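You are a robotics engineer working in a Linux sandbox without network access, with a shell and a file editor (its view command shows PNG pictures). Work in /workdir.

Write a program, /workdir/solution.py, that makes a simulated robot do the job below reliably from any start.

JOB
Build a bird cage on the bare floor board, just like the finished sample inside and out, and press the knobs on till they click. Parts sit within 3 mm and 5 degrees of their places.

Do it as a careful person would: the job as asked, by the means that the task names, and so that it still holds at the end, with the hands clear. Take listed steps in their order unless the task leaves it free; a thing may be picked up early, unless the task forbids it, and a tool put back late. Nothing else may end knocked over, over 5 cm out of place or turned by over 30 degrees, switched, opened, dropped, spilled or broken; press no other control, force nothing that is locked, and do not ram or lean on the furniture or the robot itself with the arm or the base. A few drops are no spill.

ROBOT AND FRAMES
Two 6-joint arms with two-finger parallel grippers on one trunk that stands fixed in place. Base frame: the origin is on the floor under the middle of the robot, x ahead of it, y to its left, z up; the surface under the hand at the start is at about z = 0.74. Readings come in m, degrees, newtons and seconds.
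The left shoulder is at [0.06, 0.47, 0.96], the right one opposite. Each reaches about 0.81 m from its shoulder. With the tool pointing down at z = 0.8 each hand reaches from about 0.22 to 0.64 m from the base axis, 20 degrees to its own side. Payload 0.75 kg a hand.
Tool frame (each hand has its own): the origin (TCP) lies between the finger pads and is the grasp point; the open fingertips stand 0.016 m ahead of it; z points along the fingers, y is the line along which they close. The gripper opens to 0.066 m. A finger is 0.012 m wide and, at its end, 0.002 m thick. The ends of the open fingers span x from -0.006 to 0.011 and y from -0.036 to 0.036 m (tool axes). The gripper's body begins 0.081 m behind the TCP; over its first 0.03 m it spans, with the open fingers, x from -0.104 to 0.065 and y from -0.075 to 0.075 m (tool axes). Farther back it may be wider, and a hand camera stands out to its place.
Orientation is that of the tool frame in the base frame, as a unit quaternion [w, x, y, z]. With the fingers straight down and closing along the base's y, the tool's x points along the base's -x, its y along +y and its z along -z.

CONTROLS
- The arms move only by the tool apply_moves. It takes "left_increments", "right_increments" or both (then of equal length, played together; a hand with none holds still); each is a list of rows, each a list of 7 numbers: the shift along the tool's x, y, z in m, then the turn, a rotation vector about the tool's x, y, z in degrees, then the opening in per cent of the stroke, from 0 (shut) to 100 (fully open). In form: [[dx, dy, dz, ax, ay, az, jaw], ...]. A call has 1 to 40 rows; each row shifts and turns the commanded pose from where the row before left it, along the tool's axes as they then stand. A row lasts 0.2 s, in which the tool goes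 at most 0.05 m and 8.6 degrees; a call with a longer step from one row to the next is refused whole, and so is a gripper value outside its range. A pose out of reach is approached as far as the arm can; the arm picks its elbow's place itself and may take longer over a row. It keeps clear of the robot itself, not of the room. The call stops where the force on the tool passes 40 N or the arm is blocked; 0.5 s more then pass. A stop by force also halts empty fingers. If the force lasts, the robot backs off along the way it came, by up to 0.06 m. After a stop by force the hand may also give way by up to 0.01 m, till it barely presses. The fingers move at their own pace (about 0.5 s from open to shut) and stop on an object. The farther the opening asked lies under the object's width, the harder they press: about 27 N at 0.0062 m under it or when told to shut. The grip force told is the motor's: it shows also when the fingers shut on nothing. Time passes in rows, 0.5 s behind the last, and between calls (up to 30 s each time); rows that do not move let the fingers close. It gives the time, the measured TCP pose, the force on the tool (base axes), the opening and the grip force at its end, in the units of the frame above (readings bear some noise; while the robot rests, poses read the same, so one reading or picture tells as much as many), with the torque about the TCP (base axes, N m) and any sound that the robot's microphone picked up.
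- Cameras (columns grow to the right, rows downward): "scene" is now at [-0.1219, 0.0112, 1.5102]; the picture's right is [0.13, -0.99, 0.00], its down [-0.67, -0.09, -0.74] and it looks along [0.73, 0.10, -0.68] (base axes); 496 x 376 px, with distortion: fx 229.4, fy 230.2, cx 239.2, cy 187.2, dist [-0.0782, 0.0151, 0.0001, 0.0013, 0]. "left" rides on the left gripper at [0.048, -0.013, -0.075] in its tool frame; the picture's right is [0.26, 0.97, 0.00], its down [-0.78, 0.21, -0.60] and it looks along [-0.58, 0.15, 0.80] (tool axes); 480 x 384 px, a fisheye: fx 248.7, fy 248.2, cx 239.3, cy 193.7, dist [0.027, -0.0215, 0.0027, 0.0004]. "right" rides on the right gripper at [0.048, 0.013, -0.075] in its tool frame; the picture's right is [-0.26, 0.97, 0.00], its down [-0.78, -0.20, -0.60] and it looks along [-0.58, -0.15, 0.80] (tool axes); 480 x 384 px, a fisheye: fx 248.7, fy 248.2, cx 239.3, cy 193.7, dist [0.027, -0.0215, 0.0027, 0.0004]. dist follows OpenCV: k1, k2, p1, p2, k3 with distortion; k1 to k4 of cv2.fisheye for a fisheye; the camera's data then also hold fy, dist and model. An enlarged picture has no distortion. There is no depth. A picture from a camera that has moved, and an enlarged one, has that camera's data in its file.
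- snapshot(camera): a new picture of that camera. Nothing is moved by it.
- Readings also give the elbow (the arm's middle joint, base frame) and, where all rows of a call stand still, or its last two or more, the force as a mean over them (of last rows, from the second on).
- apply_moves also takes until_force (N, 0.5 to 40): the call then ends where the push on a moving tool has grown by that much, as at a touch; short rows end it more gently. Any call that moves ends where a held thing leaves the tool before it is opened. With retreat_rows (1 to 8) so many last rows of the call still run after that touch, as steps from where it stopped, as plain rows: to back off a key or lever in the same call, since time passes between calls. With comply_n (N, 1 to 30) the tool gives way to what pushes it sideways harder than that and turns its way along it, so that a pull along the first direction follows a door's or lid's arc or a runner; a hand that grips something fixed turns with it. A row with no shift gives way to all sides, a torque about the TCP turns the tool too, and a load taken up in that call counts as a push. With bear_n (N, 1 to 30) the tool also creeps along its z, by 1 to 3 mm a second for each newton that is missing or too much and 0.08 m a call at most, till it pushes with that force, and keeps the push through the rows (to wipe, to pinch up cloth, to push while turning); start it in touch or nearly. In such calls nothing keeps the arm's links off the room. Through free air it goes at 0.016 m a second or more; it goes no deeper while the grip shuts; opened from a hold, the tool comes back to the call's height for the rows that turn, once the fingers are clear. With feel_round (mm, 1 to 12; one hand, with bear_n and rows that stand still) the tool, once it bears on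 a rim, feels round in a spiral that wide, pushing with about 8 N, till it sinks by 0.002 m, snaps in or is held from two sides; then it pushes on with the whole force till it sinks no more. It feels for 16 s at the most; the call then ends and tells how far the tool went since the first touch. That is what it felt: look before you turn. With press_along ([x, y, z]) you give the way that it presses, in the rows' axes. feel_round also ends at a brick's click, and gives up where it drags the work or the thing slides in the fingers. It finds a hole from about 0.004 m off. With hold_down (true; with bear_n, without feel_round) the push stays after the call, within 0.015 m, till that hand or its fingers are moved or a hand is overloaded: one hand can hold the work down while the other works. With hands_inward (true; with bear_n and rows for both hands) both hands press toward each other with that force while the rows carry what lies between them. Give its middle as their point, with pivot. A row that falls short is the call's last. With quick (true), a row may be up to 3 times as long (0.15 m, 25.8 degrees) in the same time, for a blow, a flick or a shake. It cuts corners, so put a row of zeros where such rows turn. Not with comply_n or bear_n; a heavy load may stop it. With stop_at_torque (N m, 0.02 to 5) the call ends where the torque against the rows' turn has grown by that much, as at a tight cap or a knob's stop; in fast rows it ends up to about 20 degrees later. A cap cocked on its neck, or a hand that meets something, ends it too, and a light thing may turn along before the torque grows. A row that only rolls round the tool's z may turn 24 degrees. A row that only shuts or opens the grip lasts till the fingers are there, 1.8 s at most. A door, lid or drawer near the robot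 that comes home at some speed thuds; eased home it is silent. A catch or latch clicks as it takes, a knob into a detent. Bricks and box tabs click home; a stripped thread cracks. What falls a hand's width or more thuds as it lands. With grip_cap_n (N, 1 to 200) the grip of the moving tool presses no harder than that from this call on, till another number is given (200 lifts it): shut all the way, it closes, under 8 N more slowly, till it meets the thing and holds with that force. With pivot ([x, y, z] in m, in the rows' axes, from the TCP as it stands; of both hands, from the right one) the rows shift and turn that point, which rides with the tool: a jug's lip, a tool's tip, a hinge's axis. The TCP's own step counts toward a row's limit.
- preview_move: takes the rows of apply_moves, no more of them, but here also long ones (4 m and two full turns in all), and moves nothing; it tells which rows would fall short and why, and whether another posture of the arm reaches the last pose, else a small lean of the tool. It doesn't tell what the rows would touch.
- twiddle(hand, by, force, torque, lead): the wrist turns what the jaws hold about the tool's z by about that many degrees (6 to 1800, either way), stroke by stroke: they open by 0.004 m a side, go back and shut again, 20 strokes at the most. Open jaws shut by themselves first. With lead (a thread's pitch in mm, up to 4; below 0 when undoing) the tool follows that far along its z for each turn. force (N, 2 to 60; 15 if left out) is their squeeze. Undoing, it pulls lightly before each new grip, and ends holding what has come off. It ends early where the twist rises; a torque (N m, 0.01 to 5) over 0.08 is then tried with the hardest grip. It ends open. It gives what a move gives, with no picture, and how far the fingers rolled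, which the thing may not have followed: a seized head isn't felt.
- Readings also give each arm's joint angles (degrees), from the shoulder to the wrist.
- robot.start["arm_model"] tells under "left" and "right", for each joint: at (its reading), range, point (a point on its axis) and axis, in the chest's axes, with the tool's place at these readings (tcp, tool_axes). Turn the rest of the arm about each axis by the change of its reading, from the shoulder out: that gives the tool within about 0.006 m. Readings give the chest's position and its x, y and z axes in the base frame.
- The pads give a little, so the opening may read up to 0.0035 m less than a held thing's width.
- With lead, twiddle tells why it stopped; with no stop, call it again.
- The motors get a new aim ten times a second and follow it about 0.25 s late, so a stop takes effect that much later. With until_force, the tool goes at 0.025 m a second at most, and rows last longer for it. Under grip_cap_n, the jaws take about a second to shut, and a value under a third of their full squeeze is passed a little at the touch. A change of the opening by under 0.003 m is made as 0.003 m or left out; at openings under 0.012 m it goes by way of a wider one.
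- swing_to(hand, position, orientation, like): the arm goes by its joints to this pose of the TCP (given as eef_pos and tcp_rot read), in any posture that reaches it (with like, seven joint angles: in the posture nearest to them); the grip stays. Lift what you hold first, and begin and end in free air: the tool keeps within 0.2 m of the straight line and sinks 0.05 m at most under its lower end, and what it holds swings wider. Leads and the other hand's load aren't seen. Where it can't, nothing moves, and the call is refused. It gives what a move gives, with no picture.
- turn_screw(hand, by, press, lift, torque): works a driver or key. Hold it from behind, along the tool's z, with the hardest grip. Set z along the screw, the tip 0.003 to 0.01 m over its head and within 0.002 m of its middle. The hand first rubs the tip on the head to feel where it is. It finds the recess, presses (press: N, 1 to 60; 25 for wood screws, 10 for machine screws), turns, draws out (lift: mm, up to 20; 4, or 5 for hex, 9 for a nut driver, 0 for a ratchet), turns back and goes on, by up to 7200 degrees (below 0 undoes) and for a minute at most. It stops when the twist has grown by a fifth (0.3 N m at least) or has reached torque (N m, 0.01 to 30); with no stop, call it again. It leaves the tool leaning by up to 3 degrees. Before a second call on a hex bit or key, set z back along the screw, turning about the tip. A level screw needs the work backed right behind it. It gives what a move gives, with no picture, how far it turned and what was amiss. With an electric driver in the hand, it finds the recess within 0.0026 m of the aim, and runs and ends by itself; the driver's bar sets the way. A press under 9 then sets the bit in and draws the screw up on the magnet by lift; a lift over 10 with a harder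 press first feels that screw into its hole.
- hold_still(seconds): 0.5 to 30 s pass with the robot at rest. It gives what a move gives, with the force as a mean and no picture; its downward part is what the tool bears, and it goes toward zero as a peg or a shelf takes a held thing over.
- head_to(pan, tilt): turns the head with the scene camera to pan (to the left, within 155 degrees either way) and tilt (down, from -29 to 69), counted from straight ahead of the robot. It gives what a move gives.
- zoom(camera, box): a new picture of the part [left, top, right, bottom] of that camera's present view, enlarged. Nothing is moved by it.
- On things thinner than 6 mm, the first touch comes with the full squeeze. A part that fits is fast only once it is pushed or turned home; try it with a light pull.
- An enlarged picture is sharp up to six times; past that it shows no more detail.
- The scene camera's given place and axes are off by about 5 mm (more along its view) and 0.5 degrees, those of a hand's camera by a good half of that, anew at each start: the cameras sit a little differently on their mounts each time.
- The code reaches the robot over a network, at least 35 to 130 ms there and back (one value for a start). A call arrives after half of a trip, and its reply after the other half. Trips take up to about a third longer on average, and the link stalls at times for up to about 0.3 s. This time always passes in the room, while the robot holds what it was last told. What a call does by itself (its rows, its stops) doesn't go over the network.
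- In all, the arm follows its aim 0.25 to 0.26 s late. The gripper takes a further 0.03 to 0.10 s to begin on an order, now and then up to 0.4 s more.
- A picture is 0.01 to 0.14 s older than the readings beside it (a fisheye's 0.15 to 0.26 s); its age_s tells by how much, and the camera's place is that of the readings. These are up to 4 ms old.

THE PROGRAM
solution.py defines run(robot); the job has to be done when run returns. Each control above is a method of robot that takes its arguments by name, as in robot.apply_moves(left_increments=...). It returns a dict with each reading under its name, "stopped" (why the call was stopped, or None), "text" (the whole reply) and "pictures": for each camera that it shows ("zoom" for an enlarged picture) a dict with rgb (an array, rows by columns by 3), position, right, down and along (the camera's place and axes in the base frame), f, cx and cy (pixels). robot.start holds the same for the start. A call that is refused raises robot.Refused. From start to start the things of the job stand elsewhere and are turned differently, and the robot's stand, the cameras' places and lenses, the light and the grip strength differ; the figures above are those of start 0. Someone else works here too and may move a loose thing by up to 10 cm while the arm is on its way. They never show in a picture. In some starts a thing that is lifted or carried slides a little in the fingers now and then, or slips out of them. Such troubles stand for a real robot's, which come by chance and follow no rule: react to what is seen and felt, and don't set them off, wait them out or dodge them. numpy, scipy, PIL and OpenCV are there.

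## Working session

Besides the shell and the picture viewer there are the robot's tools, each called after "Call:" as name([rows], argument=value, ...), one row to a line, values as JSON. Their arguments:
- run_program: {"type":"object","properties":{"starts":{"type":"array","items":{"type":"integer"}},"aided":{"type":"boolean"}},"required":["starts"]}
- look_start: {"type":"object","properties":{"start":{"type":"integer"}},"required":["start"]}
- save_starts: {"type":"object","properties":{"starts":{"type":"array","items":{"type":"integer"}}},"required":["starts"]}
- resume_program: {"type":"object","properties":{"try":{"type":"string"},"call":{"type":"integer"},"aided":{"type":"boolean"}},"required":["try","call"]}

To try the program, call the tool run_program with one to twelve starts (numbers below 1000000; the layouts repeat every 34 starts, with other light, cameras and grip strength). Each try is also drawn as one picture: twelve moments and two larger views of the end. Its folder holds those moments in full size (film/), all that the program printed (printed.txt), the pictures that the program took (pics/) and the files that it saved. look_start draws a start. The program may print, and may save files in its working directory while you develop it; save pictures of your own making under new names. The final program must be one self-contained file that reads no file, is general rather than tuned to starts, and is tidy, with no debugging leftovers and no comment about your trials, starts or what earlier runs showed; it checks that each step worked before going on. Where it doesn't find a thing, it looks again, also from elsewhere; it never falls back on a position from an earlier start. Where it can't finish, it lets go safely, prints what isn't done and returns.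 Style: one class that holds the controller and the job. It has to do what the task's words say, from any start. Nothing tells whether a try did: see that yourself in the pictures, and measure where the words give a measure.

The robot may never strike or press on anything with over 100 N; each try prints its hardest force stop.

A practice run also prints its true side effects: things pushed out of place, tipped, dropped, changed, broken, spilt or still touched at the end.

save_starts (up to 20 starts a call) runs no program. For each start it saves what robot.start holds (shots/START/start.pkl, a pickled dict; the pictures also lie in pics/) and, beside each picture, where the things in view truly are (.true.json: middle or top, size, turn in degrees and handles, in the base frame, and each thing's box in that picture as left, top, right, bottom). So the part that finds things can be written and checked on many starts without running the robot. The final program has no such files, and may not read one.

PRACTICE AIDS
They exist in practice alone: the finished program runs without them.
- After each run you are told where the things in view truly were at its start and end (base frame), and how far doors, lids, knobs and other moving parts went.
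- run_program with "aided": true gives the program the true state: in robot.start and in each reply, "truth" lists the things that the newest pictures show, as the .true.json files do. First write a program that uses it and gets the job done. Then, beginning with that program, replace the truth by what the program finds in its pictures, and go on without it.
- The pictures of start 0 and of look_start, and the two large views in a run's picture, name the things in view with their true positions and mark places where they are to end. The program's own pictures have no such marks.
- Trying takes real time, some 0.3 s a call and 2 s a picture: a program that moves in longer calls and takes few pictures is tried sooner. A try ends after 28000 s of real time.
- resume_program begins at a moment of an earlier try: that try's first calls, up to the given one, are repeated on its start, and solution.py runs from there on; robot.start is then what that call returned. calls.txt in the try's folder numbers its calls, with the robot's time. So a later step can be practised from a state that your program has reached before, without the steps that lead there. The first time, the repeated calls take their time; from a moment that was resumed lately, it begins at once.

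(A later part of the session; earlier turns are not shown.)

Call:
run_program(starts=[72,73,74,75,76,77,78,79,80,81])

```text
start 72: the program ran to its end; ended at 1386 s after 914 calls; force stops 0; side effects: none; picture: runs/043_start72/film.png
truly, at the start (base frame, m): cage floor board middle [0.573, 0.055, 0.75], turned -10.0 degrees; cage post middle [0.345, -0.129, 0.84], turned -88.0 degrees; cage post middle [0.347, -0.179, 0.84], turned -88.0 degrees; cage post middle [0.349, -0.229, 0.84], turned -88.0 degrees; cage post middle [0.351, -0.279, 0.84], turned -88.0 degrees; short cage wall middle [0.49, 0.381, 0.822], turned -87.0 degrees; short cage wall middle [0.56, 0.384, 0.822], turned -87.0 degrees; cage door wall middle [0.63, 0.387, 0.822], turned -87.0 degrees; long cage wall middle [0.7, 0.39, 0.822], turned -87.0 degrees; bird perch middle [0.343, -0.079, 0.788], turned -88.0 degrees; seed cup middle [0.45, -0.419, 0.756], turned 116.0 degrees; cage roof middle [0.56, -0.191, 0.76], turned -177.0 degrees; corner knob middle [0.421, 0.295, 0.75], turned 26.0 degrees; corner knob middle [0.544, 0.242, 0.75], turned 44.0 degrees; corner knob middle [0.376, 0.204, 0.75], turned -15.0 degrees; corner knob middle [0.599, 0.211, 0.75], turned 27.0 degrees
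truly, at the end (base frame, m): cage floor board middle [0.424, 0.084, 0.75], turned 0.0 degrees; cage post middle [0.533, 0.161, 0.841], turned 0.0 degrees; cage post middle [0.532, 0.025, 0.84], turned 1.0 degrees; cage post middle [0.316, 0.161, 0.84], turned 90.0 degrees; cage post middle [0.316, 0.025, 0.84], turned 0.0 degrees; short cage wall middle [0.317, 0.093, 0.834], turned -90.0 degrees; short cage wall middle [0.532, 0.092, 0.834], turned -90.0 degrees; cage door wall middle [0.424, 0.025, 0.834], turned 0.0 degrees; long cage wall middle [0.425, 0.161, 0.834], turned 0.0 degrees; bird perch middle [0.38, 0.093, 0.788], turned 0.0 degrees; seed cup middle [0.476, 0.093, 0.762], turned -58.0 degrees; cage roof middle [0.424, 0.093, 0.931], turned 180.0 degrees; corner knob middle [0.316, 0.025, 0.932], turned -164.0 degrees; corner knob middle [0.532, 0.025, 0.932], turned -170.0 degrees; corner knob middle [0.533, 0.161, 0.932], turned 97.0 degrees; corner knob middle [0.316, 0.161, 0.932], turned -173.0 degrees
32 perch 1/postR:0.00/0 all 0.45 strain 4.7 moved [0. 0. 0.] [0. 0. 0.] 0.5s
   plug off -7.2 [0.38 0.05 8.69] [ 0.24 -0.11 -0.14] tool [ 1.04  0.28 -0.33]
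  [425@899] match scene+left+right ok knob 3:0.63/311 board:0.86/132 perch 1/postR:0.82/115 all 0.67 strain 5.7 moved [0.16 0.04 1.79] [0.03 0.14 0.  ] 0.8s
   audit board 0.83 2189
   audit post rack 0.99 303
   audit wall rack 0.82 524
== @902 press knob 3
  [426@907] match scene+right ok knob 3:0.94/145 board:0.93/358 perch 1/postR:0.79/111 all 0.77 strain 3.8 moved [ 0.04 -0.07  0.05] [-0.14  0.15  0.02] 0.6s
  TEXT 910 heard: snap
   press 22 [-0.59 -0.56 -0.21] [-4.1, -5.1, 16.2]
The cage is built.
END 15 clicked 4 fails 2 cpu 300

start 73: the program ran to its end; ended at 1760 s after 1123 calls; force stops 0; side effects: none; picture: runs/043_start73/film.png
truly, at the start (base frame, m): cage floor board middle [0.478, -0.082, 0.75], turned -88.0 degrees; cage post middle [0.324, -0.339, 0.84], turned -96.0 degrees; cage post middle [0.319, -0.389, 0.84], turned -96.0 degrees; cage post middle [0.314, -0.439, 0.84], turned -96.0 degrees; cage post middle [0.309, -0.488, 0.84], turned -96.0 degrees; short cage wall middle [0.42, 0.226, 0.822], turned -84.0 degrees; short cage wall middle [0.489, 0.233, 0.822], turned -84.0 degrees; cage door wall middle [0.559, 0.24, 0.822], turned -84.0 degrees; long cage wall middle [0.629, 0.247, 0.822], turned -84.0 degrees; bird perch middle [0.329, -0.289, 0.788], turned -96.0 degrees; seed cup middle [0.445, -0.408, 0.756], turned 150.0 degrees; cage roof middle [0.601, -0.403, 0.76], turned -91.0 degrees; corner knob middle [0.336, 0.008, 0.75], turned 119.0 degrees; corner knob middle [0.28, 0.109, 0.75], turned 152.0 degrees; corner knob middle [0.305, -0.101, 0.75], turned -80.0 degrees; corner knob middle [0.642, -0.1, 0.75], turned -47.0 degrees
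truly, at the end (base frame, m): cage floor board middle [0.345, -0.023, 0.75], turned -85.0 degrees; cage post middle [0.412, 0.091, 0.84], turned 93.0 degrees; cage post middle [0.431, -0.125, 0.84], turned -85.0 degrees; cage post middle [0.295, -0.136, 0.84], turned -85.0 degrees; cage post middle [0.277, 0.079, 0.84], turned 5.0 degrees; short cage wall middle [0.344, 0.085, 0.834], turned 5.0 degrees; short cage wall middle [0.364, -0.13, 0.834], turned 5.0 degrees; cage door wall middle [0.286, -0.028, 0.834], turned -85.0 degrees; long cage wall middle [0.421, -0.017, 0.834], turned -85.0 degrees; bird perch middle [0.35, 0.022, 0.788], turned -85.0 degrees; seed cup middle [0.359, -0.074, 0.762], turned -158.0 degrees; cage roof middle [0.354, -0.023, 0.93], turned -85.0 degrees; corner knob middle [0.412, 0.091, 0.932], turned 115.0 degrees; corner knob middle [0.277, 0.079, 0.932], turned 173.0 degrees; corner knob middle [0.295, -0.136, 0.932], turned -160.0 degrees; corner knob middle [0.431, -0.125, 0.932], turned -97.0 degrees
1 all 0.67 strain 1.7 moved [-0.24  0.28 -0.07] [ 0.42  0.35 -0.05] 0.5s
   plug off -7.7 [ 0.25 -0.48  8.15] [ 0.19 -0.69 -0.16] tool [ 0.23  0.49 -0.97]
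  [473@1108] match scene+left+right ok knob 3:0.89/286 board:0.69/56 perch 1/postR:0.67/93 all 0.67 strain 4.4 moved [0.05 0.16 1.79] [ 0.3   0.15 -0.03] 0.5s
   audit board 0.82 3375
   audit post rack 0.93 251
   audit wall rack 0.85 536
== @1111 press knob 3
  [474@1116] match scene+right ok knob 3:0.98/143 board:0.63/133 perch 1/postR:0.62/29 all 0.82 strain 2.0 moved [0.14 0.12 0.03] [-0.14  0.15  0.08] 0.3s
  TEXT 1119 heard: snap
   press 22 [ 1.68  0.72 -0.28] [-1.6, -1.2, 20.1]
The cage is built.
END 15 clicked 4 fails 3 cpu 402

start 74: the program ran to its end; ended at 1555 s after 1125 calls; force stops 0; side effects: none; picture: runs/043_start74/film.png
truly, at the start (base frame, m): cage floor board middle [0.562, 0.059, 0.75], turned -61.0 degrees; cage post middle [0.367, -0.203, 0.84], turned -93.0 degrees; cage post middle [0.364, -0.253, 0.84], turned -93.0 degrees; cage post middle [0.361, -0.303, 0.84], turned -93.0 degrees; cage post middle [0.359, -0.353, 0.84], turned -93.0 degrees; short cage wall middle [0.421, 0.426, 0.822], turned -111.0 degrees; short cage wall middle [0.486, 0.401, 0.822], turned -111.0 degrees; cage door wall middle [0.551, 0.375, 0.822], turned -111.0 degrees; long cage wall middle [0.617, 0.349, 0.822], turned -111.0 degrees; bird perch middle [0.369, -0.153, 0.788], turned -93.0 degrees; seed cup middle [0.376, -0.024, 0.756], turned 23.0 degrees; cage roof middle [0.655, -0.38, 0.76], turned 111.0 degrees; corner knob middle [0.306, -0.052, 0.75], turned 169.0 degrees; corner knob middle [0.49, -0.178, 0.75], turned 143.0 degrees; corner knob middle [0.391, 0.152, 0.75], turned -95.0 degrees; corner knob middle [0.36, 0.219, 0.75], turned -127.0 degrees
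truly, at the end (base frame, m): cage floor board middle [0.43, -0.007, 0.75], turned -46.0 degrees; cage post middle [0.561, -0.03, 0.84], turned 44.0 degrees; cage post middle [0.41, 0.124, 0.84], turned 46.0 degrees; cage post middle [0.463, -0.125, 0.84], turned -46.0 degrees; cage post middle [0.312, 0.029, 0.84], turned -46.0 degrees; short cage wall middle [0.512, -0.078, 0.834], turned 44.0 degrees; short cage wall middle [0.361, 0.076, 0.834], turned -136.0 degrees; cage door wall middle [0.388, -0.048, 0.834], turned 134.0 degrees; long cage wall middle [0.485, 0.047, 0.834], turned 134.0 degrees; bird perch middle [0.405, 0.032, 0.788], turned -46.0 degrees; seed cup middle [0.473, -0.038, 0.762], turned -33.0 degrees; cage roof middle [0.436, 0.0, 0.93], turned 134.0 degrees; corner knob middle [0.463, -0.125, 0.932], turned -73.0 degrees; corner knob middle [0.561, -0.03, 0.932], turned -80.0 degrees; corner knob middle [0.312, 0.029, 0.932], turned 180.0 degrees; corner knob middle [0.41, 0.124, 0.932], turned -12.0 degrees
postR:0.00/0 all 0.68 strain 3.3 moved [0.11 0.15 0.39] [ 1.81 -0.67  0.1 ] 0.4s
   plug off -7.3 [-0.48 -0.19  8.32] [-0.04 -1.93  0.15] tool [-0.43 -0.65 -0.9 ]
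  [437@1110] match scene+left+right ok knob 4:0.90/289 board:0.27/12 perch 1/postR:0.00/0 all 0.69 strain 4.3 moved [0.29 0.28 1.8 ] [0.12 0.09 0.03] 0.4s
   audit board 0.82 3265
   audit post rack 0.92 374
   audit wall rack 0.89 337
== @1113 press knob 4
  [438@1118] match scene+right ok knob 4:0.95/146 board:0.15/10 perch 1/postR:0.00/0 all 0.89 strain 3.3 moved [-0.13 -0.38  0.08] [-0.26  0.03 -0.15] 0.3s
  TEXT 1121 heard: snap
   press 22 [0.27 1.33 0.13] [1.4, 1.6, 14.3]
The cage is built.
END 15 clicked 4 fails 5 cpu 337

start 75: the program ran to its end; ended at 1523 s after 1031 calls; force stops 0; side effects: none; picture: runs/043_start75/film.png
truly, at the start (base frame, m): cage floor board middle [0.526, 0.108, 0.75], turned -6.0 degrees; cage post middle [0.413, -0.106, 0.84], turned -89.0 degrees; cage post middle [0.414, -0.156, 0.84], turned -89.0 degrees; cage post middle [0.415, -0.206, 0.84], turned -89.0 degrees; cage post middle [0.415, -0.256, 0.84], turned -89.0 degrees; short cage wall middle [0.362, 0.391, 0.822], turned -91.0 degrees; short cage wall middle [0.432, 0.39, 0.822], turned -91.0 degrees; cage door wall middle [0.502, 0.389, 0.822], turned -91.0 degrees; long cage wall middle [0.572, 0.389, 0.822], turned -91.0 degrees; bird perch middle [0.413, -0.056, 0.788], turned -89.0 degrees; seed cup middle [0.318, 0.031, 0.756], turned 64.0 degrees; cage roof middle [0.649, -0.135, 0.76], turned 167.0 degrees; corner knob middle [0.698, 0.253, 0.75], turned -30.0 degrees; corner knob middle [0.319, 0.093, 0.75], turned 74.0 degrees; corner knob middle [0.332, 0.231, 0.75], turned 4.0 degrees; corner knob middle [0.341, -0.154, 0.75], turned -34.0 degrees
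truly, at the end (base frame, m): cage floor board middle [0.415, 0.082, 0.75], turned 0.0 degrees; cage post middle [0.522, 0.16, 0.84], turned -90.0 degrees; cage post middle [0.307, 0.022, 0.84], turned 0.0 degrees; cage post middle [0.523, 0.023, 0.841], turned -89.0 degrees; cage post middle [0.306, 0.158, 0.841], turned -90.0 degrees; short cage wall middle [0.522, 0.092, 0.834], turned 90.0 degrees; short cage wall middle [0.307, 0.089, 0.834], turned 90.0 degrees; cage door wall middle [0.414, 0.023, 0.834], turned -180.0 degrees; long cage wall middle [0.414, 0.159, 0.834], turned 1.0 degrees; bird perch middle [0.37, 0.091, 0.788], turned 1.0 degrees; seed cup middle [0.466, 0.092, 0.762], turned 168.0 degrees; cage roof middle [0.414, 0.091, 0.931], turned -180.0 degrees; corner knob middle [0.307, 0.158, 0.932], turned 170.0 degrees; corner knob middle [0.522, 0.16, 0.932], turned 120.0 degrees; corner knob middle [0.523, 0.023, 0.932], turned 155.0 degrees; corner knob middle [0.307, 0.022, 0.932], turned 158.0 degrees
R:0.00/0 all 0.59 strain 3.4 moved [ 0.15 -0.12 -0.09] [ 0.09 -0.19  0.06] 0.4s
   plug off -6.7 [0.04 0.27 9.19] [ 0.24 -0.2   0.26] tool [-0.09 -0.35  0.16]
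  [377@1015] match left+right ok knob 3:0.88/246 board:0.00/0 perch 1/postR:0.00/0 all 0.65 strain 4.3 moved [ 0.47 -0.34  1.9 ] [ 0.02 -0.23 -0.03] 0.4s
   audit board 0.78 1398
   audit post rack 0.98 407
   audit wall rack 0.77 175
== @1018 press knob 3
  [378@1023] match scene+left ok knob 3:0.98/137 board:0.87/173 perch 1/postR:0.87/90 all 0.87 strain 4.5 moved [-0.12  0.45  0.09] [ 0.23  0.05 -0.15] 0.5s
  TEXT 1027 heard: snap
   press 22 [ 1.25 -1.55 -0.08] [4.6, -4.8, 17.8]
The cage is built.
END 15 clicked 4 fails 5 cpu 279

start 76: the program ran to its end; ended at 1808 s after 1139 calls; force stops 1, the hardest at 41 N; side effects: none; picture: runs/043_start76/film.png
truly, at the start (base frame, m): cage floor board middle [0.495, -0.002, 0.75], turned -92.0 degrees; cage post middle [0.331, -0.351, 0.84], turned -89.0 degrees; cage post middle [0.332, -0.401, 0.84], turned -89.0 degrees; cage post middle [0.333, -0.451, 0.84], turned -89.0 degrees; cage post middle [0.334, -0.501, 0.84], turned -89.0 degrees; short cage wall middle [0.328, 0.266, 0.822], turned -86.0 degrees; short cage wall middle [0.398, 0.271, 0.822], turned -86.0 degrees; cage door wall middle [0.468, 0.275, 0.822], turned -86.0 degrees; long cage wall middle [0.538, 0.28, 0.822], turned -86.0 degrees; bird perch middle [0.33, -0.301, 0.788], turned -89.0 degrees; seed cup middle [0.273, -0.153, 0.756], turned -13.0 degrees; cage roof middle [0.569, -0.39, 0.76], turned 157.0 degrees; corner knob middle [0.34, 0.138, 0.75], turned 65.0 degrees; corner knob middle [0.503, -0.172, 0.75], turned -137.0 degrees; corner knob middle [0.302, 0.054, 0.75], turned -45.0 degrees; corner knob middle [0.419, -0.229, 0.75], turned -169.0 degrees
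truly, at the end (base frame, m): cage floor board middle [0.358, -0.007, 0.75], turned 1.0 degrees; cage post middle [0.465, 0.071, 0.84], turned 91.0 degrees; cage post middle [0.249, 0.069, 0.84], turned 0.0 degrees; cage post middle [0.25, -0.067, 0.84], turned -89.0 degrees; cage post middle [0.467, -0.064, 0.84], turned -90.0 degrees; short cage wall middle [0.25, 0.001, 0.834], turned 91.0 degrees; short cage wall middle [0.408, 0.508, 0.755], turned 108.0 degrees; cage door wall middle [0.361, -0.072, 0.834], turned -3.0 degrees; long cage wall middle [0.358, 0.07, 0.834], turned 1.0 degrees; bird perch middle [0.313, 0.001, 0.788], turned 1.0 degrees; seed cup middle [0.41, 0.003, 0.762], turned -74.0 degrees; cage roof middle [0.569, -0.39, 0.76], turned 157.0 degrees; corner knob middle [0.34, 0.138, 0.75], turned 65.0 degrees; corner knob middle [0.503, -0.172, 0.75], turned -137.0 degrees; corner knob middle [0.364, 0.49, 0.75], turned 75.0 degrees; corner knob middle [0.419, -0.229, 0.75], turned -169.0 degrees
h 0.00 at [465.02 -64.85 841.02] -90 0.0s
  [647@1126] best_of scene post 5/postR n=67 worth 31.29 at [465.04 -64.85 841.01] -90 2.9s
   leans [-0.91  0.93  0.03  0.1   0.11 -0.78 -0.4  -0.54]
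== @1126 t=1778 pass short wall 2/wallR left cost 9.9 tilt 10 to [394.9  -54.52 995.79]
  [648@1130] match scene+left ok short wall 2/wallR:0.84/604 all 0.83 strain 0.4 moved [-0.1  -0.02  0.05] [ 0.03  0.03 -0.03] 0.1s
   jaws @1136 0 -> 0.0
the fingers missed the short wall 2 of the wall rack
Not done: a short wall isn't in its place; a roof isn't in its place; a knob isn't in its place; a knob isn't in its place; a knob isn't in its place; a knob isn't in its place
END 9 clicked 0 fails 23 cpu 593

start 77: the program ran to its end; ended at 2192 s after 1156 calls; force stops 0; side effects: none; picture: runs/043_start77/film.png
truly, at the start (base frame, m): cage floor board middle [0.561, 0.059, 0.75], turned 29.0 degrees; cage post middle [0.405, -0.189, 0.84], turned -88.0 degrees; cage post middle [0.407, -0.239, 0.84], turned -88.0 degrees; cage post middle [0.409, -0.289, 0.84], turned -88.0 degrees; cage post middle [0.411, -0.339, 0.84], turned -88.0 degrees; short cage wall middle [0.494, 0.386, 0.822], turned -96.0 degrees; short cage wall middle [0.563, 0.379, 0.822], turned -96.0 degrees; cage door wall middle [0.633, 0.372, 0.822], turned -96.0 degrees; long cage wall middle [0.703, 0.365, 0.822], turned -96.0 degrees; bird perch middle [0.403, -0.139, 0.788], turned -88.0 degrees; seed cup middle [0.328, -0.197, 0.756], turned -28.0 degrees; cage roof middle [0.638, -0.245, 0.76], turned -31.0 degrees; corner knob middle [0.404, 0.377, 0.75], turned -60.0 degrees; corner knob middle [0.331, 0.156, 0.75], turned -129.0 degrees; corner knob middle [0.334, 0.056, 0.75], turned -49.0 degrees; corner knob middle [0.487, 0.233, 0.75], turned 34.0 degrees
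truly, at the end (base frame, m): cage floor board middle [0.437, 0.019, 0.75], turned 15.0 degrees; cage post middle [0.405, -0.189, 0.84], turned -88.0 degrees; cage post middle [0.407, -0.239, 0.84], turned -88.0 degrees; cage post middle [0.409, -0.289, 0.84], turned -88.0 degrees; cage post middle [0.411, -0.339, 0.84], turned -88.0 degrees; short cage wall middle [0.494, 0.386, 0.822], turned -96.0 degrees; short cage wall middle [0.563, 0.379, 0.822], turned -96.0 degrees; cage door wall middle [0.633, 0.372, 0.822], turned -96.0 degrees; long cage wall middle [0.703, 0.365, 0.822], turned -96.0 degrees; bird perch middle [0.403, -0.139, 0.788], turned -88.0 degrees; seed cup middle [0.388, -0.095, 0.765], turned -10.0 degrees; cage roof middle [0.638, -0.245, 0.76], turned -31.0 degrees; corner knob middle [0.404, 0.377, 0.75], turned -60.0 degrees; corner knob middle [0.396, 0.487, 0.75], turned 167.0 degrees; corner knob middle [0.381, 0.257, 0.75], turned 1.0 degrees; corner knob middle [0.487, 0.233, 0.75], turned 34.0 degrees
 0.3s
  [325@1154] best_of scene+right cup n=40 worth 0.00 at [387.36 -93.83 927.8 ] 105 2.9s
== @1154 [325] fallen cup not found
  [326@1154] best_of right cup n=8 worth 0.00 at [387.36 -93.83 927.8 ] 105 0.2s
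no cup was at hand
Not done: a perch isn't in its place; a cup isn't in its place; a post isn't in its place; a post isn't in its place; a post isn't in its place; a post isn't in its place; a short wall isn't in its place; a short wall isn't in its place; a door wall isn't in its place; a long wall isn't in its place; a roof isn't in its place; a knob isn't in its place; a knob isn't in its place; a knob isn't in its place; a knob isn't in its place
END 0 clicked 0 fails 11 cpu 806

start 78: the program ran to its end; ended at 1277 s after 828 calls; force stops 0; side effects: none; picture: runs/043_start78/film.png
truly, at the start (base frame, m): cage floor board middle [0.551, 0.069, 0.75], turned -89.0 degrees; cage post middle [0.449, -0.17, 0.84], turned -87.0 degrees; cage post middle [0.452, -0.22, 0.84], turned -87.0 degrees; cage post middle [0.455, -0.27, 0.84], turned -87.0 degrees; cage post middle [0.458, -0.319, 0.84], turned -87.0 degrees; short cage wall middle [0.49, 0.405, 0.822], turned -75.0 degrees; short cage wall middle [0.557, 0.424, 0.822], turned -75.0 degrees; cage door wall middle [0.625, 0.442, 0.822], turned -75.0 degrees; long cage wall middle [0.692, 0.46, 0.822], turned -75.0 degrees; bird perch middle [0.447, -0.12, 0.788], turned -87.0 degrees; seed cup middle [0.37, -0.249, 0.756], turned 102.0 degrees; cage roof middle [0.681, -0.205, 0.76], turned 15.0 degrees; corner knob middle [0.592, 0.293, 0.75], turned -61.0 degrees; corner knob middle [0.376, -0.169, 0.75], turned -22.0 degrees; corner knob middle [0.384, -0.068, 0.75], turned -72.0 degrees; corner knob middle [0.502, 0.262, 0.75], turned 20.0 degrees
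truly, at the end (base frame, m): cage floor board middle [0.408, 0.096, 0.75], turned -90.0 degrees; cage post middle [0.492, 0.205, 0.841], turned 0.0 degrees; cage post middle [0.49, -0.019, 0.841], turned 90.0 degrees; cage post middle [0.338, -0.019, 0.842], turned 0.0 degrees; cage post middle [0.34, 0.205, 0.841], turned -90.0 degrees; short cage wall middle [0.416, -0.02, 0.834], turned -180.0 degrees; short cage wall middle [0.417, 0.205, 0.834], turned 0.0 degrees; cage door wall middle [0.34, 0.096, 0.834], turned -90.0 degrees; long cage wall middle [0.491, 0.097, 0.834], turned -90.0 degrees; bird perch middle [0.417, 0.141, 0.788], turned -90.0 degrees; seed cup middle [0.418, 0.044, 0.762], turned -145.0 degrees; cage roof middle [0.426, 0.021, 0.935], turned 82.0 degrees; corner knob middle [0.592, 0.293, 0.75], turned -61.0 degrees; corner knob middle [0.376, -0.169, 0.75], turned -22.0 degrees; corner knob middle [0.384, -0.068, 0.75], turned -72.0 degrees; corner knob middle [0.502, 0.262, 0.75], turned 20.0 degrees
it post rack 0.9 401
   audit wall rack 0.86 454
   audit roof 0.66 270
the board isn't found
   audit post rack 0.9 401
   audit wall rack 0.86 453
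   audit roof 0.66 271
the board isn't found
   audit post rack 0.89 401
   audit wall rack 0.86 455
   audit roof 0.67 270
the board isn't found
   audit post rack 0.9 401
   audit wall rack 0.87 455
   audit roof 0.69 271
the board isn't found
   audit post rack 0.9 401
   audit wall rack 0.86 454
   audit roof 0.68 270
the board isn't found
Not done: a post isn't in its place; a roof isn't in its place; a knob isn't in its place; a knob isn't in its place; a knob isn't in its place; a knob isn't in its place
END 9 clicked 0 fails 13 cpu 373

start 79: the program ran to its end; ended at 1627 s after 1004 calls; force stops 0; side effects: none; picture: runs/043_start79/film.png
truly, at the start (base frame, m): cage floor board middle [0.553, 0.139, 0.75], turned 90.0 degrees; cage post middle [0.392, -0.193, 0.84], turned -100.0 degrees; cage post middle [0.383, -0.242, 0.84], turned -100.0 degrees; cage post middle [0.374, -0.292, 0.84], turned -100.0 degrees; cage post middle [0.365, -0.341, 0.84], turned -100.0 degrees; short cage wall middle [0.389, 0.368, 0.822], turned -67.0 degrees; short cage wall middle [0.453, 0.396, 0.822], turned -67.0 degrees; cage door wall middle [0.517, 0.423, 0.822], turned -67.0 degrees; long cage wall middle [0.582, 0.451, 0.822], turned -67.0 degrees; bird perch middle [0.401, -0.144, 0.788], turned -100.0 degrees; seed cup middle [0.329, 0.166, 0.756], turned 64.0 degrees; cage roof middle [0.626, -0.176, 0.76], turned 90.0 degrees; corner knob middle [0.356, 0.251, 0.75], turned 63.0 degrees; corner knob middle [0.457, -0.038, 0.75], turned 144.0 degrees; corner knob middle [0.371, 0.021, 0.75], turned 7.0 degrees; corner knob middle [0.304, 0.315, 0.75], turned -117.0 degrees
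truly, at the end (base frame, m): cage floor board middle [0.374, 0.055, 0.75], turned 76.0 degrees; cage post middle [0.273, -0.03, 0.84], turned 168.0 degrees; cage post middle [0.326, 0.179, 0.841], turned 166.0 degrees; cage post middle [0.405, -0.064, 0.841], turned -14.0 degrees; cage post middle [0.458, 0.146, 0.84], turned -104.0 degrees; short cage wall middle [0.339, -0.047, 0.834], turned 166.0 degrees; short cage wall middle [0.393, 0.162, 0.834], turned -14.0 degrees; cage door wall middle [0.432, 0.041, 0.834], turned 76.0 degrees; long cage wall middle [0.3, 0.074, 0.834], turned -105.0 degrees; bird perch middle [0.354, 0.014, 0.788], turned 76.0 degrees; seed cup middle [0.379, 0.108, 0.762], turned 34.0 degrees; cage roof middle [0.365, 0.058, 0.931], turned 76.0 degrees; corner knob middle [0.458, 0.146, 0.932], turned 134.0 degrees; corner knob middle [0.273, -0.03, 0.932], turned 86.0 degrees; corner knob middle [0.405, -0.063, 0.932], turned 125.0 degrees; corner knob middle [0.326, 0.178, 0.932], turned 49.0 degrees
1/19 all 0.71 strain 2.5 moved [-0.1  -0.18  0.16] [ 0.22 -0.48  0.08] 0.5s
   plug off -5.8 [-0.55  0.03 10.02] [ 0.25  0.49 -0.01] tool [0.34 0.52 1.08]
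  [452@986] match scene+left+right ok knob 4:0.89/288 board:0.79/152 perch 1/postR:0.50/9 all 0.76 strain 4.8 moved [ 0.17 -0.03  2.25] [-0.38  0.07  0.04] 0.5s
   audit board 0.87 2222
   audit post rack 0.98 381
   audit wall rack 0.85 393
== @989 press knob 4
  [453@994] match scene+left ok knob 4:0.98/142 board:0.81/205 perch 1/postR:0.57/4 all 0.86 strain 2.7 moved [ 0.04  0.02 -0.01] [ 0.39 -0.28  0.02] 0.4s
  TEXT 1000 heard: snap
   press 22 [ 1.12 -1.18 -0.27] [-3.1, 2.6, 18.4]
The cage is built.
END 15 clicked 4 fails 7 cpu 344

start 80: the program ran to its end; ended at 1476 s after 939 calls; force stops 0; side effects: none; picture: runs/043_start80/film.png
truly, at the start (base frame, m): cage floor board middle [0.546, 0.034, 0.75], turned -5.0 degrees; cage post middle [0.399, -0.266, 0.84], turned -82.0 degrees; cage post middle [0.406, -0.315, 0.84], turned -82.0 degrees; cage post middle [0.412, -0.365, 0.84], turned -82.0 degrees; cage post middle [0.419, -0.415, 0.84], turned -82.0 degrees; short cage wall middle [0.491, 0.313, 0.822], turned -81.0 degrees; short cage wall middle [0.56, 0.324, 0.822], turned -81.0 degrees; cage door wall middle [0.629, 0.335, 0.822], turned -81.0 degrees; long cage wall middle [0.698, 0.345, 0.822], turned -81.0 degrees; bird perch middle [0.392, -0.216, 0.788], turned -82.0 degrees; seed cup middle [0.316, -0.415, 0.756], turned -137.0 degrees; cage roof middle [0.66, -0.299, 0.76], turned 2.0 degrees; corner knob middle [0.403, 0.207, 0.75], turned 173.0 degrees; corner knob middle [0.464, 0.188, 0.75], turned -81.0 degrees; corner knob middle [0.351, 0.184, 0.75], turned -93.0 degrees; corner knob middle [0.381, -0.061, 0.75], turned -4.0 degrees
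truly, at the end (base frame, m): cage floor board middle [0.423, -0.007, 0.75], turned -164.0 degrees; cage post middle [0.548, -0.052, 0.84], turned 16.0 degrees; cage post middle [0.511, 0.079, 0.84], turned 15.0 degrees; cage post middle [0.34, -0.11, 0.84], turned -73.0 degrees; cage post middle [0.303, 0.021, 0.84], turned 15.0 degrees; short cage wall middle [0.322, -0.044, 0.834], turned -74.0 degrees; short cage wall middle [0.53, 0.014, 0.834], turned -74.0 degrees; cage door wall middle [0.407, 0.051, 0.834], turned 16.0 degrees; long cage wall middle [0.445, -0.081, 0.834], turned -164.0 degrees; bird perch middle [0.469, -0.003, 0.788], turned 16.0 degrees; seed cup middle [0.376, -0.03, 0.762], turned 136.0 degrees; cage roof middle [0.425, -0.015, 0.93], turned 16.0 degrees; corner knob middle [0.34, -0.11, 0.932], turned 164.0 degrees; corner knob middle [0.511, 0.079, 0.932], turned 76.0 degrees; corner knob middle [0.303, 0.021, 0.932], turned 139.0 degrees; corner knob middle [0.548, -0.052, 0.932], turned 111.0 degrees
81/100 all 0.63 strain 2.9 moved [-0.24 -0.14  0.18] [-0.89  0.45  0.2 ] 0.7s
   plug off -8.3 [-0.02 -0.72  7.42] [-0.28 -0.99  0.07] tool [-0.73  0.3  -1.75]
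  [425@924] match scene+left+right ok knob 4:0.86/276 board:0.69/55 perch 1/postR:0.75/148 all 0.66 strain 4.6 moved [-0.01  0.21  2.22] [-0.1  -0.09 -0.01] 0.7s
   audit board 0.84 3098
   audit post rack 0.97 303
   audit wall rack 0.94 573
== @927 press knob 4
  [426@932] match scene+left ok knob 4:0.98/130 board:0.80/52 perch 1/postR:0.77/106 all 0.74 strain 3.1 moved [0.02 0.09 0.  ] [0.08 0.03 0.09] 0.4s
  TEXT 935 heard: snap
   press 22 [-0.83  0.51 -0.68] [1.6, -1.6, 18.3]
The cage is built.
END 15 clicked 4 fails 2 cpu 315

start 81: the program ran to its end; ended at 1474 s after 1028 calls; force stops 0; side effects: none; picture: runs/043_start81/film.png
truly, at the start (base frame, m): cage floor board middle [0.476, 0.06, 0.75], turned -92.0 degrees; cage post middle [0.415, -0.184, 0.84], turned -88.0 degrees; cage post middle [0.416, -0.234, 0.84], turned -88.0 degrees; cage post middle [0.418, -0.284, 0.84], turned -88.0 degrees; cage post middle [0.419, -0.334, 0.84], turned -88.0 degrees; short cage wall middle [0.4, 0.427, 0.822], turned -123.0 degrees; short cage wall middle [0.459, 0.388, 0.822], turned -123.0 degrees; cage door wall middle [0.517, 0.35, 0.822], turned -123.0 degrees; long cage wall middle [0.575, 0.311, 0.822], turned -123.0 degrees; bird perch middle [0.413, -0.135, 0.788], turned -88.0 degrees; seed cup middle [0.317, -0.244, 0.756], turned -161.0 degrees; cage roof middle [0.637, -0.332, 0.76], turned 20.0 degrees; corner knob middle [0.631, 0.1, 0.75], turned -143.0 degrees; corner knob middle [0.34, 0.011, 0.75], turned -44.0 degrees; corner knob middle [0.331, 0.123, 0.75], turned -167.0 degrees; corner knob middle [0.335, -0.328, 0.75], turned 6.0 degrees
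truly, at the end (base frame, m): cage floor board middle [0.368, 0.047, 0.75], turned -91.0 degrees; cage post middle [0.311, 0.156, 0.84], turned -1.0 degrees; cage post middle [0.307, -0.061, 0.84], turned -92.0 degrees; cage post middle [0.443, -0.063, 0.84], turned 0.0 degrees; cage post middle [0.447, 0.153, 0.84], turned -91.0 degrees; short cage wall middle [0.379, 0.155, 0.834], turned 179.0 degrees; short cage wall middle [0.375, -0.062, 0.834], turned 179.0 degrees; cage door wall middle [0.309, 0.047, 0.834], turned 89.0 degrees; long cage wall middle [0.445, 0.045, 0.834], turned 89.0 degrees; bird perch middle [0.377, 0.092, 0.788], turned -91.0 degrees; seed cup middle [0.376, -0.005, 0.762], turned 139.0 degrees; cage roof middle [0.377, 0.047, 0.931], turned 89.0 degrees; corner knob middle [0.447, 0.153, 0.932], turned 72.0 degrees; corner knob middle [0.307, -0.061, 0.932], turned 145.0 degrees; corner knob middle [0.311, 0.156, 0.932], turned 86.0 degrees; corner knob middle [0.443, -0.063, 0.932], turned -97.0 degrees
/34 all 0.69 strain 2.1 moved [-0.15 -0.15 -0.31] [-0.12  0.06  0.08] 0.8s
   plug off -7.0 [-0.11 -0.8   8.88] [-0.31 -0.27  0.14] tool [-0.69  0.62 -0.16]
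  [390@1011] match scene+left+right ok knob 3:0.93/271 board:0.88/93 perch 1/postR:0.65/52 all 0.72 strain 4.6 moved [0.01 0.34 2.09] [-0.21 -0.17 -0.09] 0.8s
   audit board 0.83 3181
   audit post rack 0.92 391
   audit wall rack 0.91 395
== @1014 press knob 3
  [391@1019] match scene+left ok knob 3:0.98/145 board:0.50/114 perch 1/postR:0.52/94 all 0.76 strain 2.7 moved [ 0.04  0.01 -0.06] [0.07 0.07 0.  ] 0.4s
  TEXT 1024 heard: snap
   press 22 [ 1.17 -0.51 -0.53] [0.4, -0.6, 18.1]
The cage is built.
END 15 clicked 4 fails 4 cpu 295
```

```bash
cd /workdir; ls; wc -l src/*.py; cat final.sh; cat mk.sh
```

```text
__pycache__
an.py
ba.py
ba_sets.pkl
col.pkl
dev.py
dev_old.py
e1.py
e10.py
e2.py
e3.py
e4.py
e5.py
e6.py
e7.py
e8.py
e9.py
ed.py
edges.json
final.py
final.sh
lay.py
m.png
m2.png
mk.sh
mont.py
mounts.pkl
pics
plot.py
reach.py
runs
sh2.sh
shape.json
shots
show.sh
sim_new.txt
sim_out.txt
sim_time.txt
solution.py
src
src_ctx10a
src_ctx10b
src_ctx3
src_ctx5
src_ctx6
src_ctx7
src_ctx8
src_ctx9a
src_old
start0
t1.py
t10.py
t11.py
t12.py
t13.py
t14.py
t2.py
t3.py
t4.py
t5.py
t6.py
t7.py
t8.py
t9.py
t_a.py
t_au.py
t_cons.py
t_cup.py
t_cup2.py
t_dr.py
t_e.py
t_feas.py
t_fing.py
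t_k.py
t_lag.py
t_lag2.py
t_lag3.py
t_lag4.py
t_lag5.py
t_last.py
t_mem.py
t_r.py
t_s.py
t_sim.py
t_up.py
t_w.py
t_w2.py
t_when.py
t_x.py
tab.py
tab.txt
tour.pkl
tr.sh
v
   113 src/a_geom.py
   265 src/b_shapes.py
   370 src/c_vision.py
   109 src/d_arm.py
   110 src/d_grips.py
   320 src/e_move.py
   309 src/f_look.py
   329 src/g_plan.py
   553 src/h_job.py
   102 src/kin.py
    10 src/run1.py
     8 src/run2.py
    19 src/run_dev.py
   113 src/z_dev.py
  2730 total
#!/bin/bash
# final.sh [out] : tidy build (drops the diagnostic lines)
cd /workdir; out=${1:-solution.py}
python3 - "$out" <<'P'
import glob,re,sys
s=''.join(open(f).read() for f in sorted(glob.glob('src/[a-h]_*.py')))
s=''.join(l for l in s.splitlines(True) if not l.lstrip().startswith('print("   ') and not l.rstrip().endswith('#DEV'))
s=s.rstrip()+'\n\n\ndef run(robot):\n    CageBuilder(robot).build()\n'
s=re.sub(r'\n{4,}','\n\n\n',s)
open(sys.argv[1],'w').write(s)
P
python3 -m py_compile $out && wc $out
#!/bin/bash
# mk.sh [checkpoint] [steps] : dev build
cd /workdir; cat src/[a-h]_*.py src/z_dev.py > solution.py
python3 - "$@" <<'P' >> solution.py
import sys,base64,zlib
a=sys.argv[1:]+['','','']
print('CK=%r'%(base64.b64encode(zlib.compress(open(a[0],'rb').read())).decode() if a[0] not in('','-') else None))
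print('STEPS=%s'%(a[1] or 999))
print('DROPS=%r'%a[2].split(','))
P
cat src/run_dev.py >> solution.py; python3 -m py_compile solution.py
```

```bash
cd /workdir; for s in 76 77 78; do echo "##### $s"; grep "^==\|^the\|^no \|^there\|^END" runs/043_start$s/printed.txt | cut -c1-170 | tail -40; done
```

```text
##### 76
== @657 [375] fallen short wall 2/wallR not found
== @657 t=1034 fit post 5/postR right cost 1.1 tilt 42 to [465.17 -65.19 760.  ]
the post 5 of the post rack isn't seen in the fingers
== @672 t=1075 fit post 5/postR right cost 0.5 tilt 30 to [465.17 -65.18 760.  ]
== @702 straighten post 4/postR right 0.1
== @721 t=1166 fit short wall 1/wallR left cost 0.9 tilt 9 to [248.53   0.55 760.  ]
the short wall 1 of the wall rack doesn't go into its grooves
== @796 [489] fallen short wall 1/wallR [569.13 514.44 741.91] up [ 0.   -1.   -0.01]
== @799 [490] fallen short wall 2/wallR [405.83 528.3  754.47] up [-0.1  -0.99  0.08]
== @809 straighten post 4/postR right 0.3
the short wall 1 of the wall rack can't be brought to its place
== @834 [511] fallen short wall 1/wallR [568.75 513.9  742.38] up [ 0.    1.   -0.01]
the short wall 1 of the wall rack can't be brought to its place
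== @847 [519] fallen short wall 1/wallR [568.88 514.22 742.21] up [ 0.   -1.    0.01]
the short wall 1 of the wall rack can't be brought to its place
== @860 [528] fallen short wall 1/wallR [569.35 514.32 741.93] up [-0.    1.    0.01]
the short wall 1 of the wall rack can't be brought to its place
== @873 [537] fallen short wall 1/wallR [567.85 513.75 743.05] up [ 0.    1.   -0.01]
== @879 t=1431 pass short wall 1/wallR left cost 12.5 tilt 14 to [314.17   5.11 994.08]
the fingers don't get round the short wall 1 of the wall rack
== @898 t=1456 pass short wall 1/wallR left cost 12.7 tilt 0 to [ 385.96   74.01 1021.29]
== @930 t=1518 fit short wall 1/wallR right cost 0.0 tilt 8 to [248.54   0.62 760.  ]
== @996 t=1590 pass short wall 2/wallR left cost 10.0 tilt 7 to [ 549.42   43.85 1101.14]
the fingers missed the short wall 2 of the wall rack
== @1016 [598] fallen short wall 2/wallR [402.55 521.17 754.26] up [0.14 0.99 0.05]
== @1022 t=1631 pass short wall 2/wallR left cost 10.5 tilt 9 to [ 443.02  116.65 1086.64]
the fingers missed the short wall 2 of the wall rack
== @1042 [608] fallen short wall 2/wallR [402.28 522.94 754.74] up [ 0.06 -0.99 -0.12]
== @1048 t=1668 pass short wall 2/wallR left cost 10.9 tilt 8 to [ 266.84  -17.36 1080.11]
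the fingers missed the short wall 2 of the wall rack
== @1068 [619] fallen short wall 2/wallR [403.27 520.54 754.02] up [-0.15 -0.99  0.03]
== @1074 t=1706 pass short wall 2/wallR left cost 11.2 tilt 16 to [ 480.65  -45.18 1007.59]
the fingers missed the short wall 2 of the wall rack
== @1094 [629] fallen short wall 2/wallR [405.71 512.83 754.22] up [ 0.1  -0.99 -0.08]
== @1100 t=1743 pass short wall 2/wallR left cost 10.8 tilt 20 to [ 370.18   26.87 1042.42]
the fingers missed the short wall 2 of the wall rack
== @1120 [639] fallen short wall 2/wallR [410.4  512.54 754.64] up [ 0.    0.99 -0.17]
== @1126 t=1778 pass short wall 2/wallR left cost 9.9 tilt 10 to [394.9  -54.52 995.79]
the fingers missed the short wall 2 of the wall rack
END 9 clicked 0 fails 23 cpu 593
##### 77
== @795 [225] fallen cup not found
== @802 [227] fallen cup not found
== @809 [229] fallen cup not found
no cup was at hand
== @823 [231] fallen cup not found
== @838 [237] fallen cup not found
== @850 [240] fallen cup not found
== @859 [244] fallen cup not found
== @868 [247] fallen cup not found
== @875 [249] fallen cup not found
== @882 [251] fallen cup not found
== @893 [254] fallen cup not found
== @905 [257] fallen cup not found
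== @919 [261] fallen cup not found
== @929 [264] fallen cup not found
no cup was at hand
== @943 [266] fallen cup not found
== @955 [271] fallen cup not found
== @967 [274] fallen cup not found
== @974 [276] fallen cup not found
== @981 [278] fallen cup not found
== @989 [281] fallen cup not found
== @996 [283] fallen cup not found
== @1005 [286] fallen cup not found
== @1016 [289] fallen cup not found
== @1028 [292] fallen cup not found
== @1045 [296] fallen cup not found
no cup was at hand
== @1059 [298] fallen cup not found
== @1071 [303] fallen cup not found
== @1083 [306] fallen cup not found
== @1092 [309] fallen cup not found
== @1099 [311] fallen cup not found
== @1106 [313] fallen cup not found
== @1123 [317] fallen cup not found
== @1130 [319] fallen cup not found
== @1137 [321] fallen cup not found
== @1154 [325] fallen cup not found
no cup was at hand
END 0 clicked 0 fails 11 cpu 806
##### 78
== @93 [36] fallen cup [ 366.42 -245.78  755.69] up [ 0.01 -0.    1.  ]
== @93 t=180 fit cup right cost 2.8 tilt 31 to [415.57  50.35 746.  ]
the cup has moved
== @103 t=195 fit cup right cost 2.9 tilt 15 to [415.59  50.37 746.  ]
== @133 t=248 fit perch 1/postR left cost 3.8 tilt 45 to [414.84 146.98 760.  ]
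== @174 t=311 fit post 2/postR left cost 3.4 tilt 75 to [482.87 210.42 760.  ]
== @212 t=377 fit post 3/postR right cost 0.3 tilt 30 to [483.58  -5.3  760.  ]
== @250 t=435 fit post 5/postR right cost 1.1 tilt 60 to [346.63 209.99 760.  ]
== @286 t=484 fit post 4/postR right cost 0.1 tilt 15 to [346.94  -5.79 760.  ]
== @330 t=548 fit short wall 2/wallR left cost 0.1 tilt 0 to [414.55 210.28 760.  ]
== @402 t=624 fit door wall 3/wallR left cost 0.3 tilt 20 to [347.   102.02 760.  ]
== @473 t=701 fit short wall 1/wallR left cost 0.9 tilt 50 to [415.3   -5.73 760.  ]
== @528 t=787 pull wallR left cost 0.0 tilt 15 width 16 to [568.5  430.61] -64
== @550 t=817 fit long wall 4/wallR left cost 0.7 tilt 40 to [482.95 102.58 760.  ]
== @626 t=895 fit roof right cost 1.3 tilt 45 to [414.98 102.47 918.  ]
== DROP roof at [ 474.89   34.48 1012.51]
== @652 [297] fallen roof not found
== @674 [311] fallen roof not found
== @681 [316] fallen roof not found
== @693 [320] fallen roof not found
== @705 [324] fallen roof not found
== @715 [327] fallen roof not found
== @720 [329] fallen roof not found
== @728 [332] fallen roof not found
== @739 [336] fallen roof not found
no roof was at hand
the post 3 of the post rack isn't seen in its place
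== @763 [346] fallen post 3/postR not found
== @773 [349] fallen roof [562.79  33.31 822.58] up [-0.7   0.03 -0.72]
== @792 [359] fallen post 3/postR not found
== @800 [361] fallen post 3/postR not found
no post was at hand
the board isn't found
the board isn't found
the board isn't found
the board isn't found
the board isn't found
the board isn't found
the board isn't found
END 9 clicked 0 fails 13 cpu 373
```

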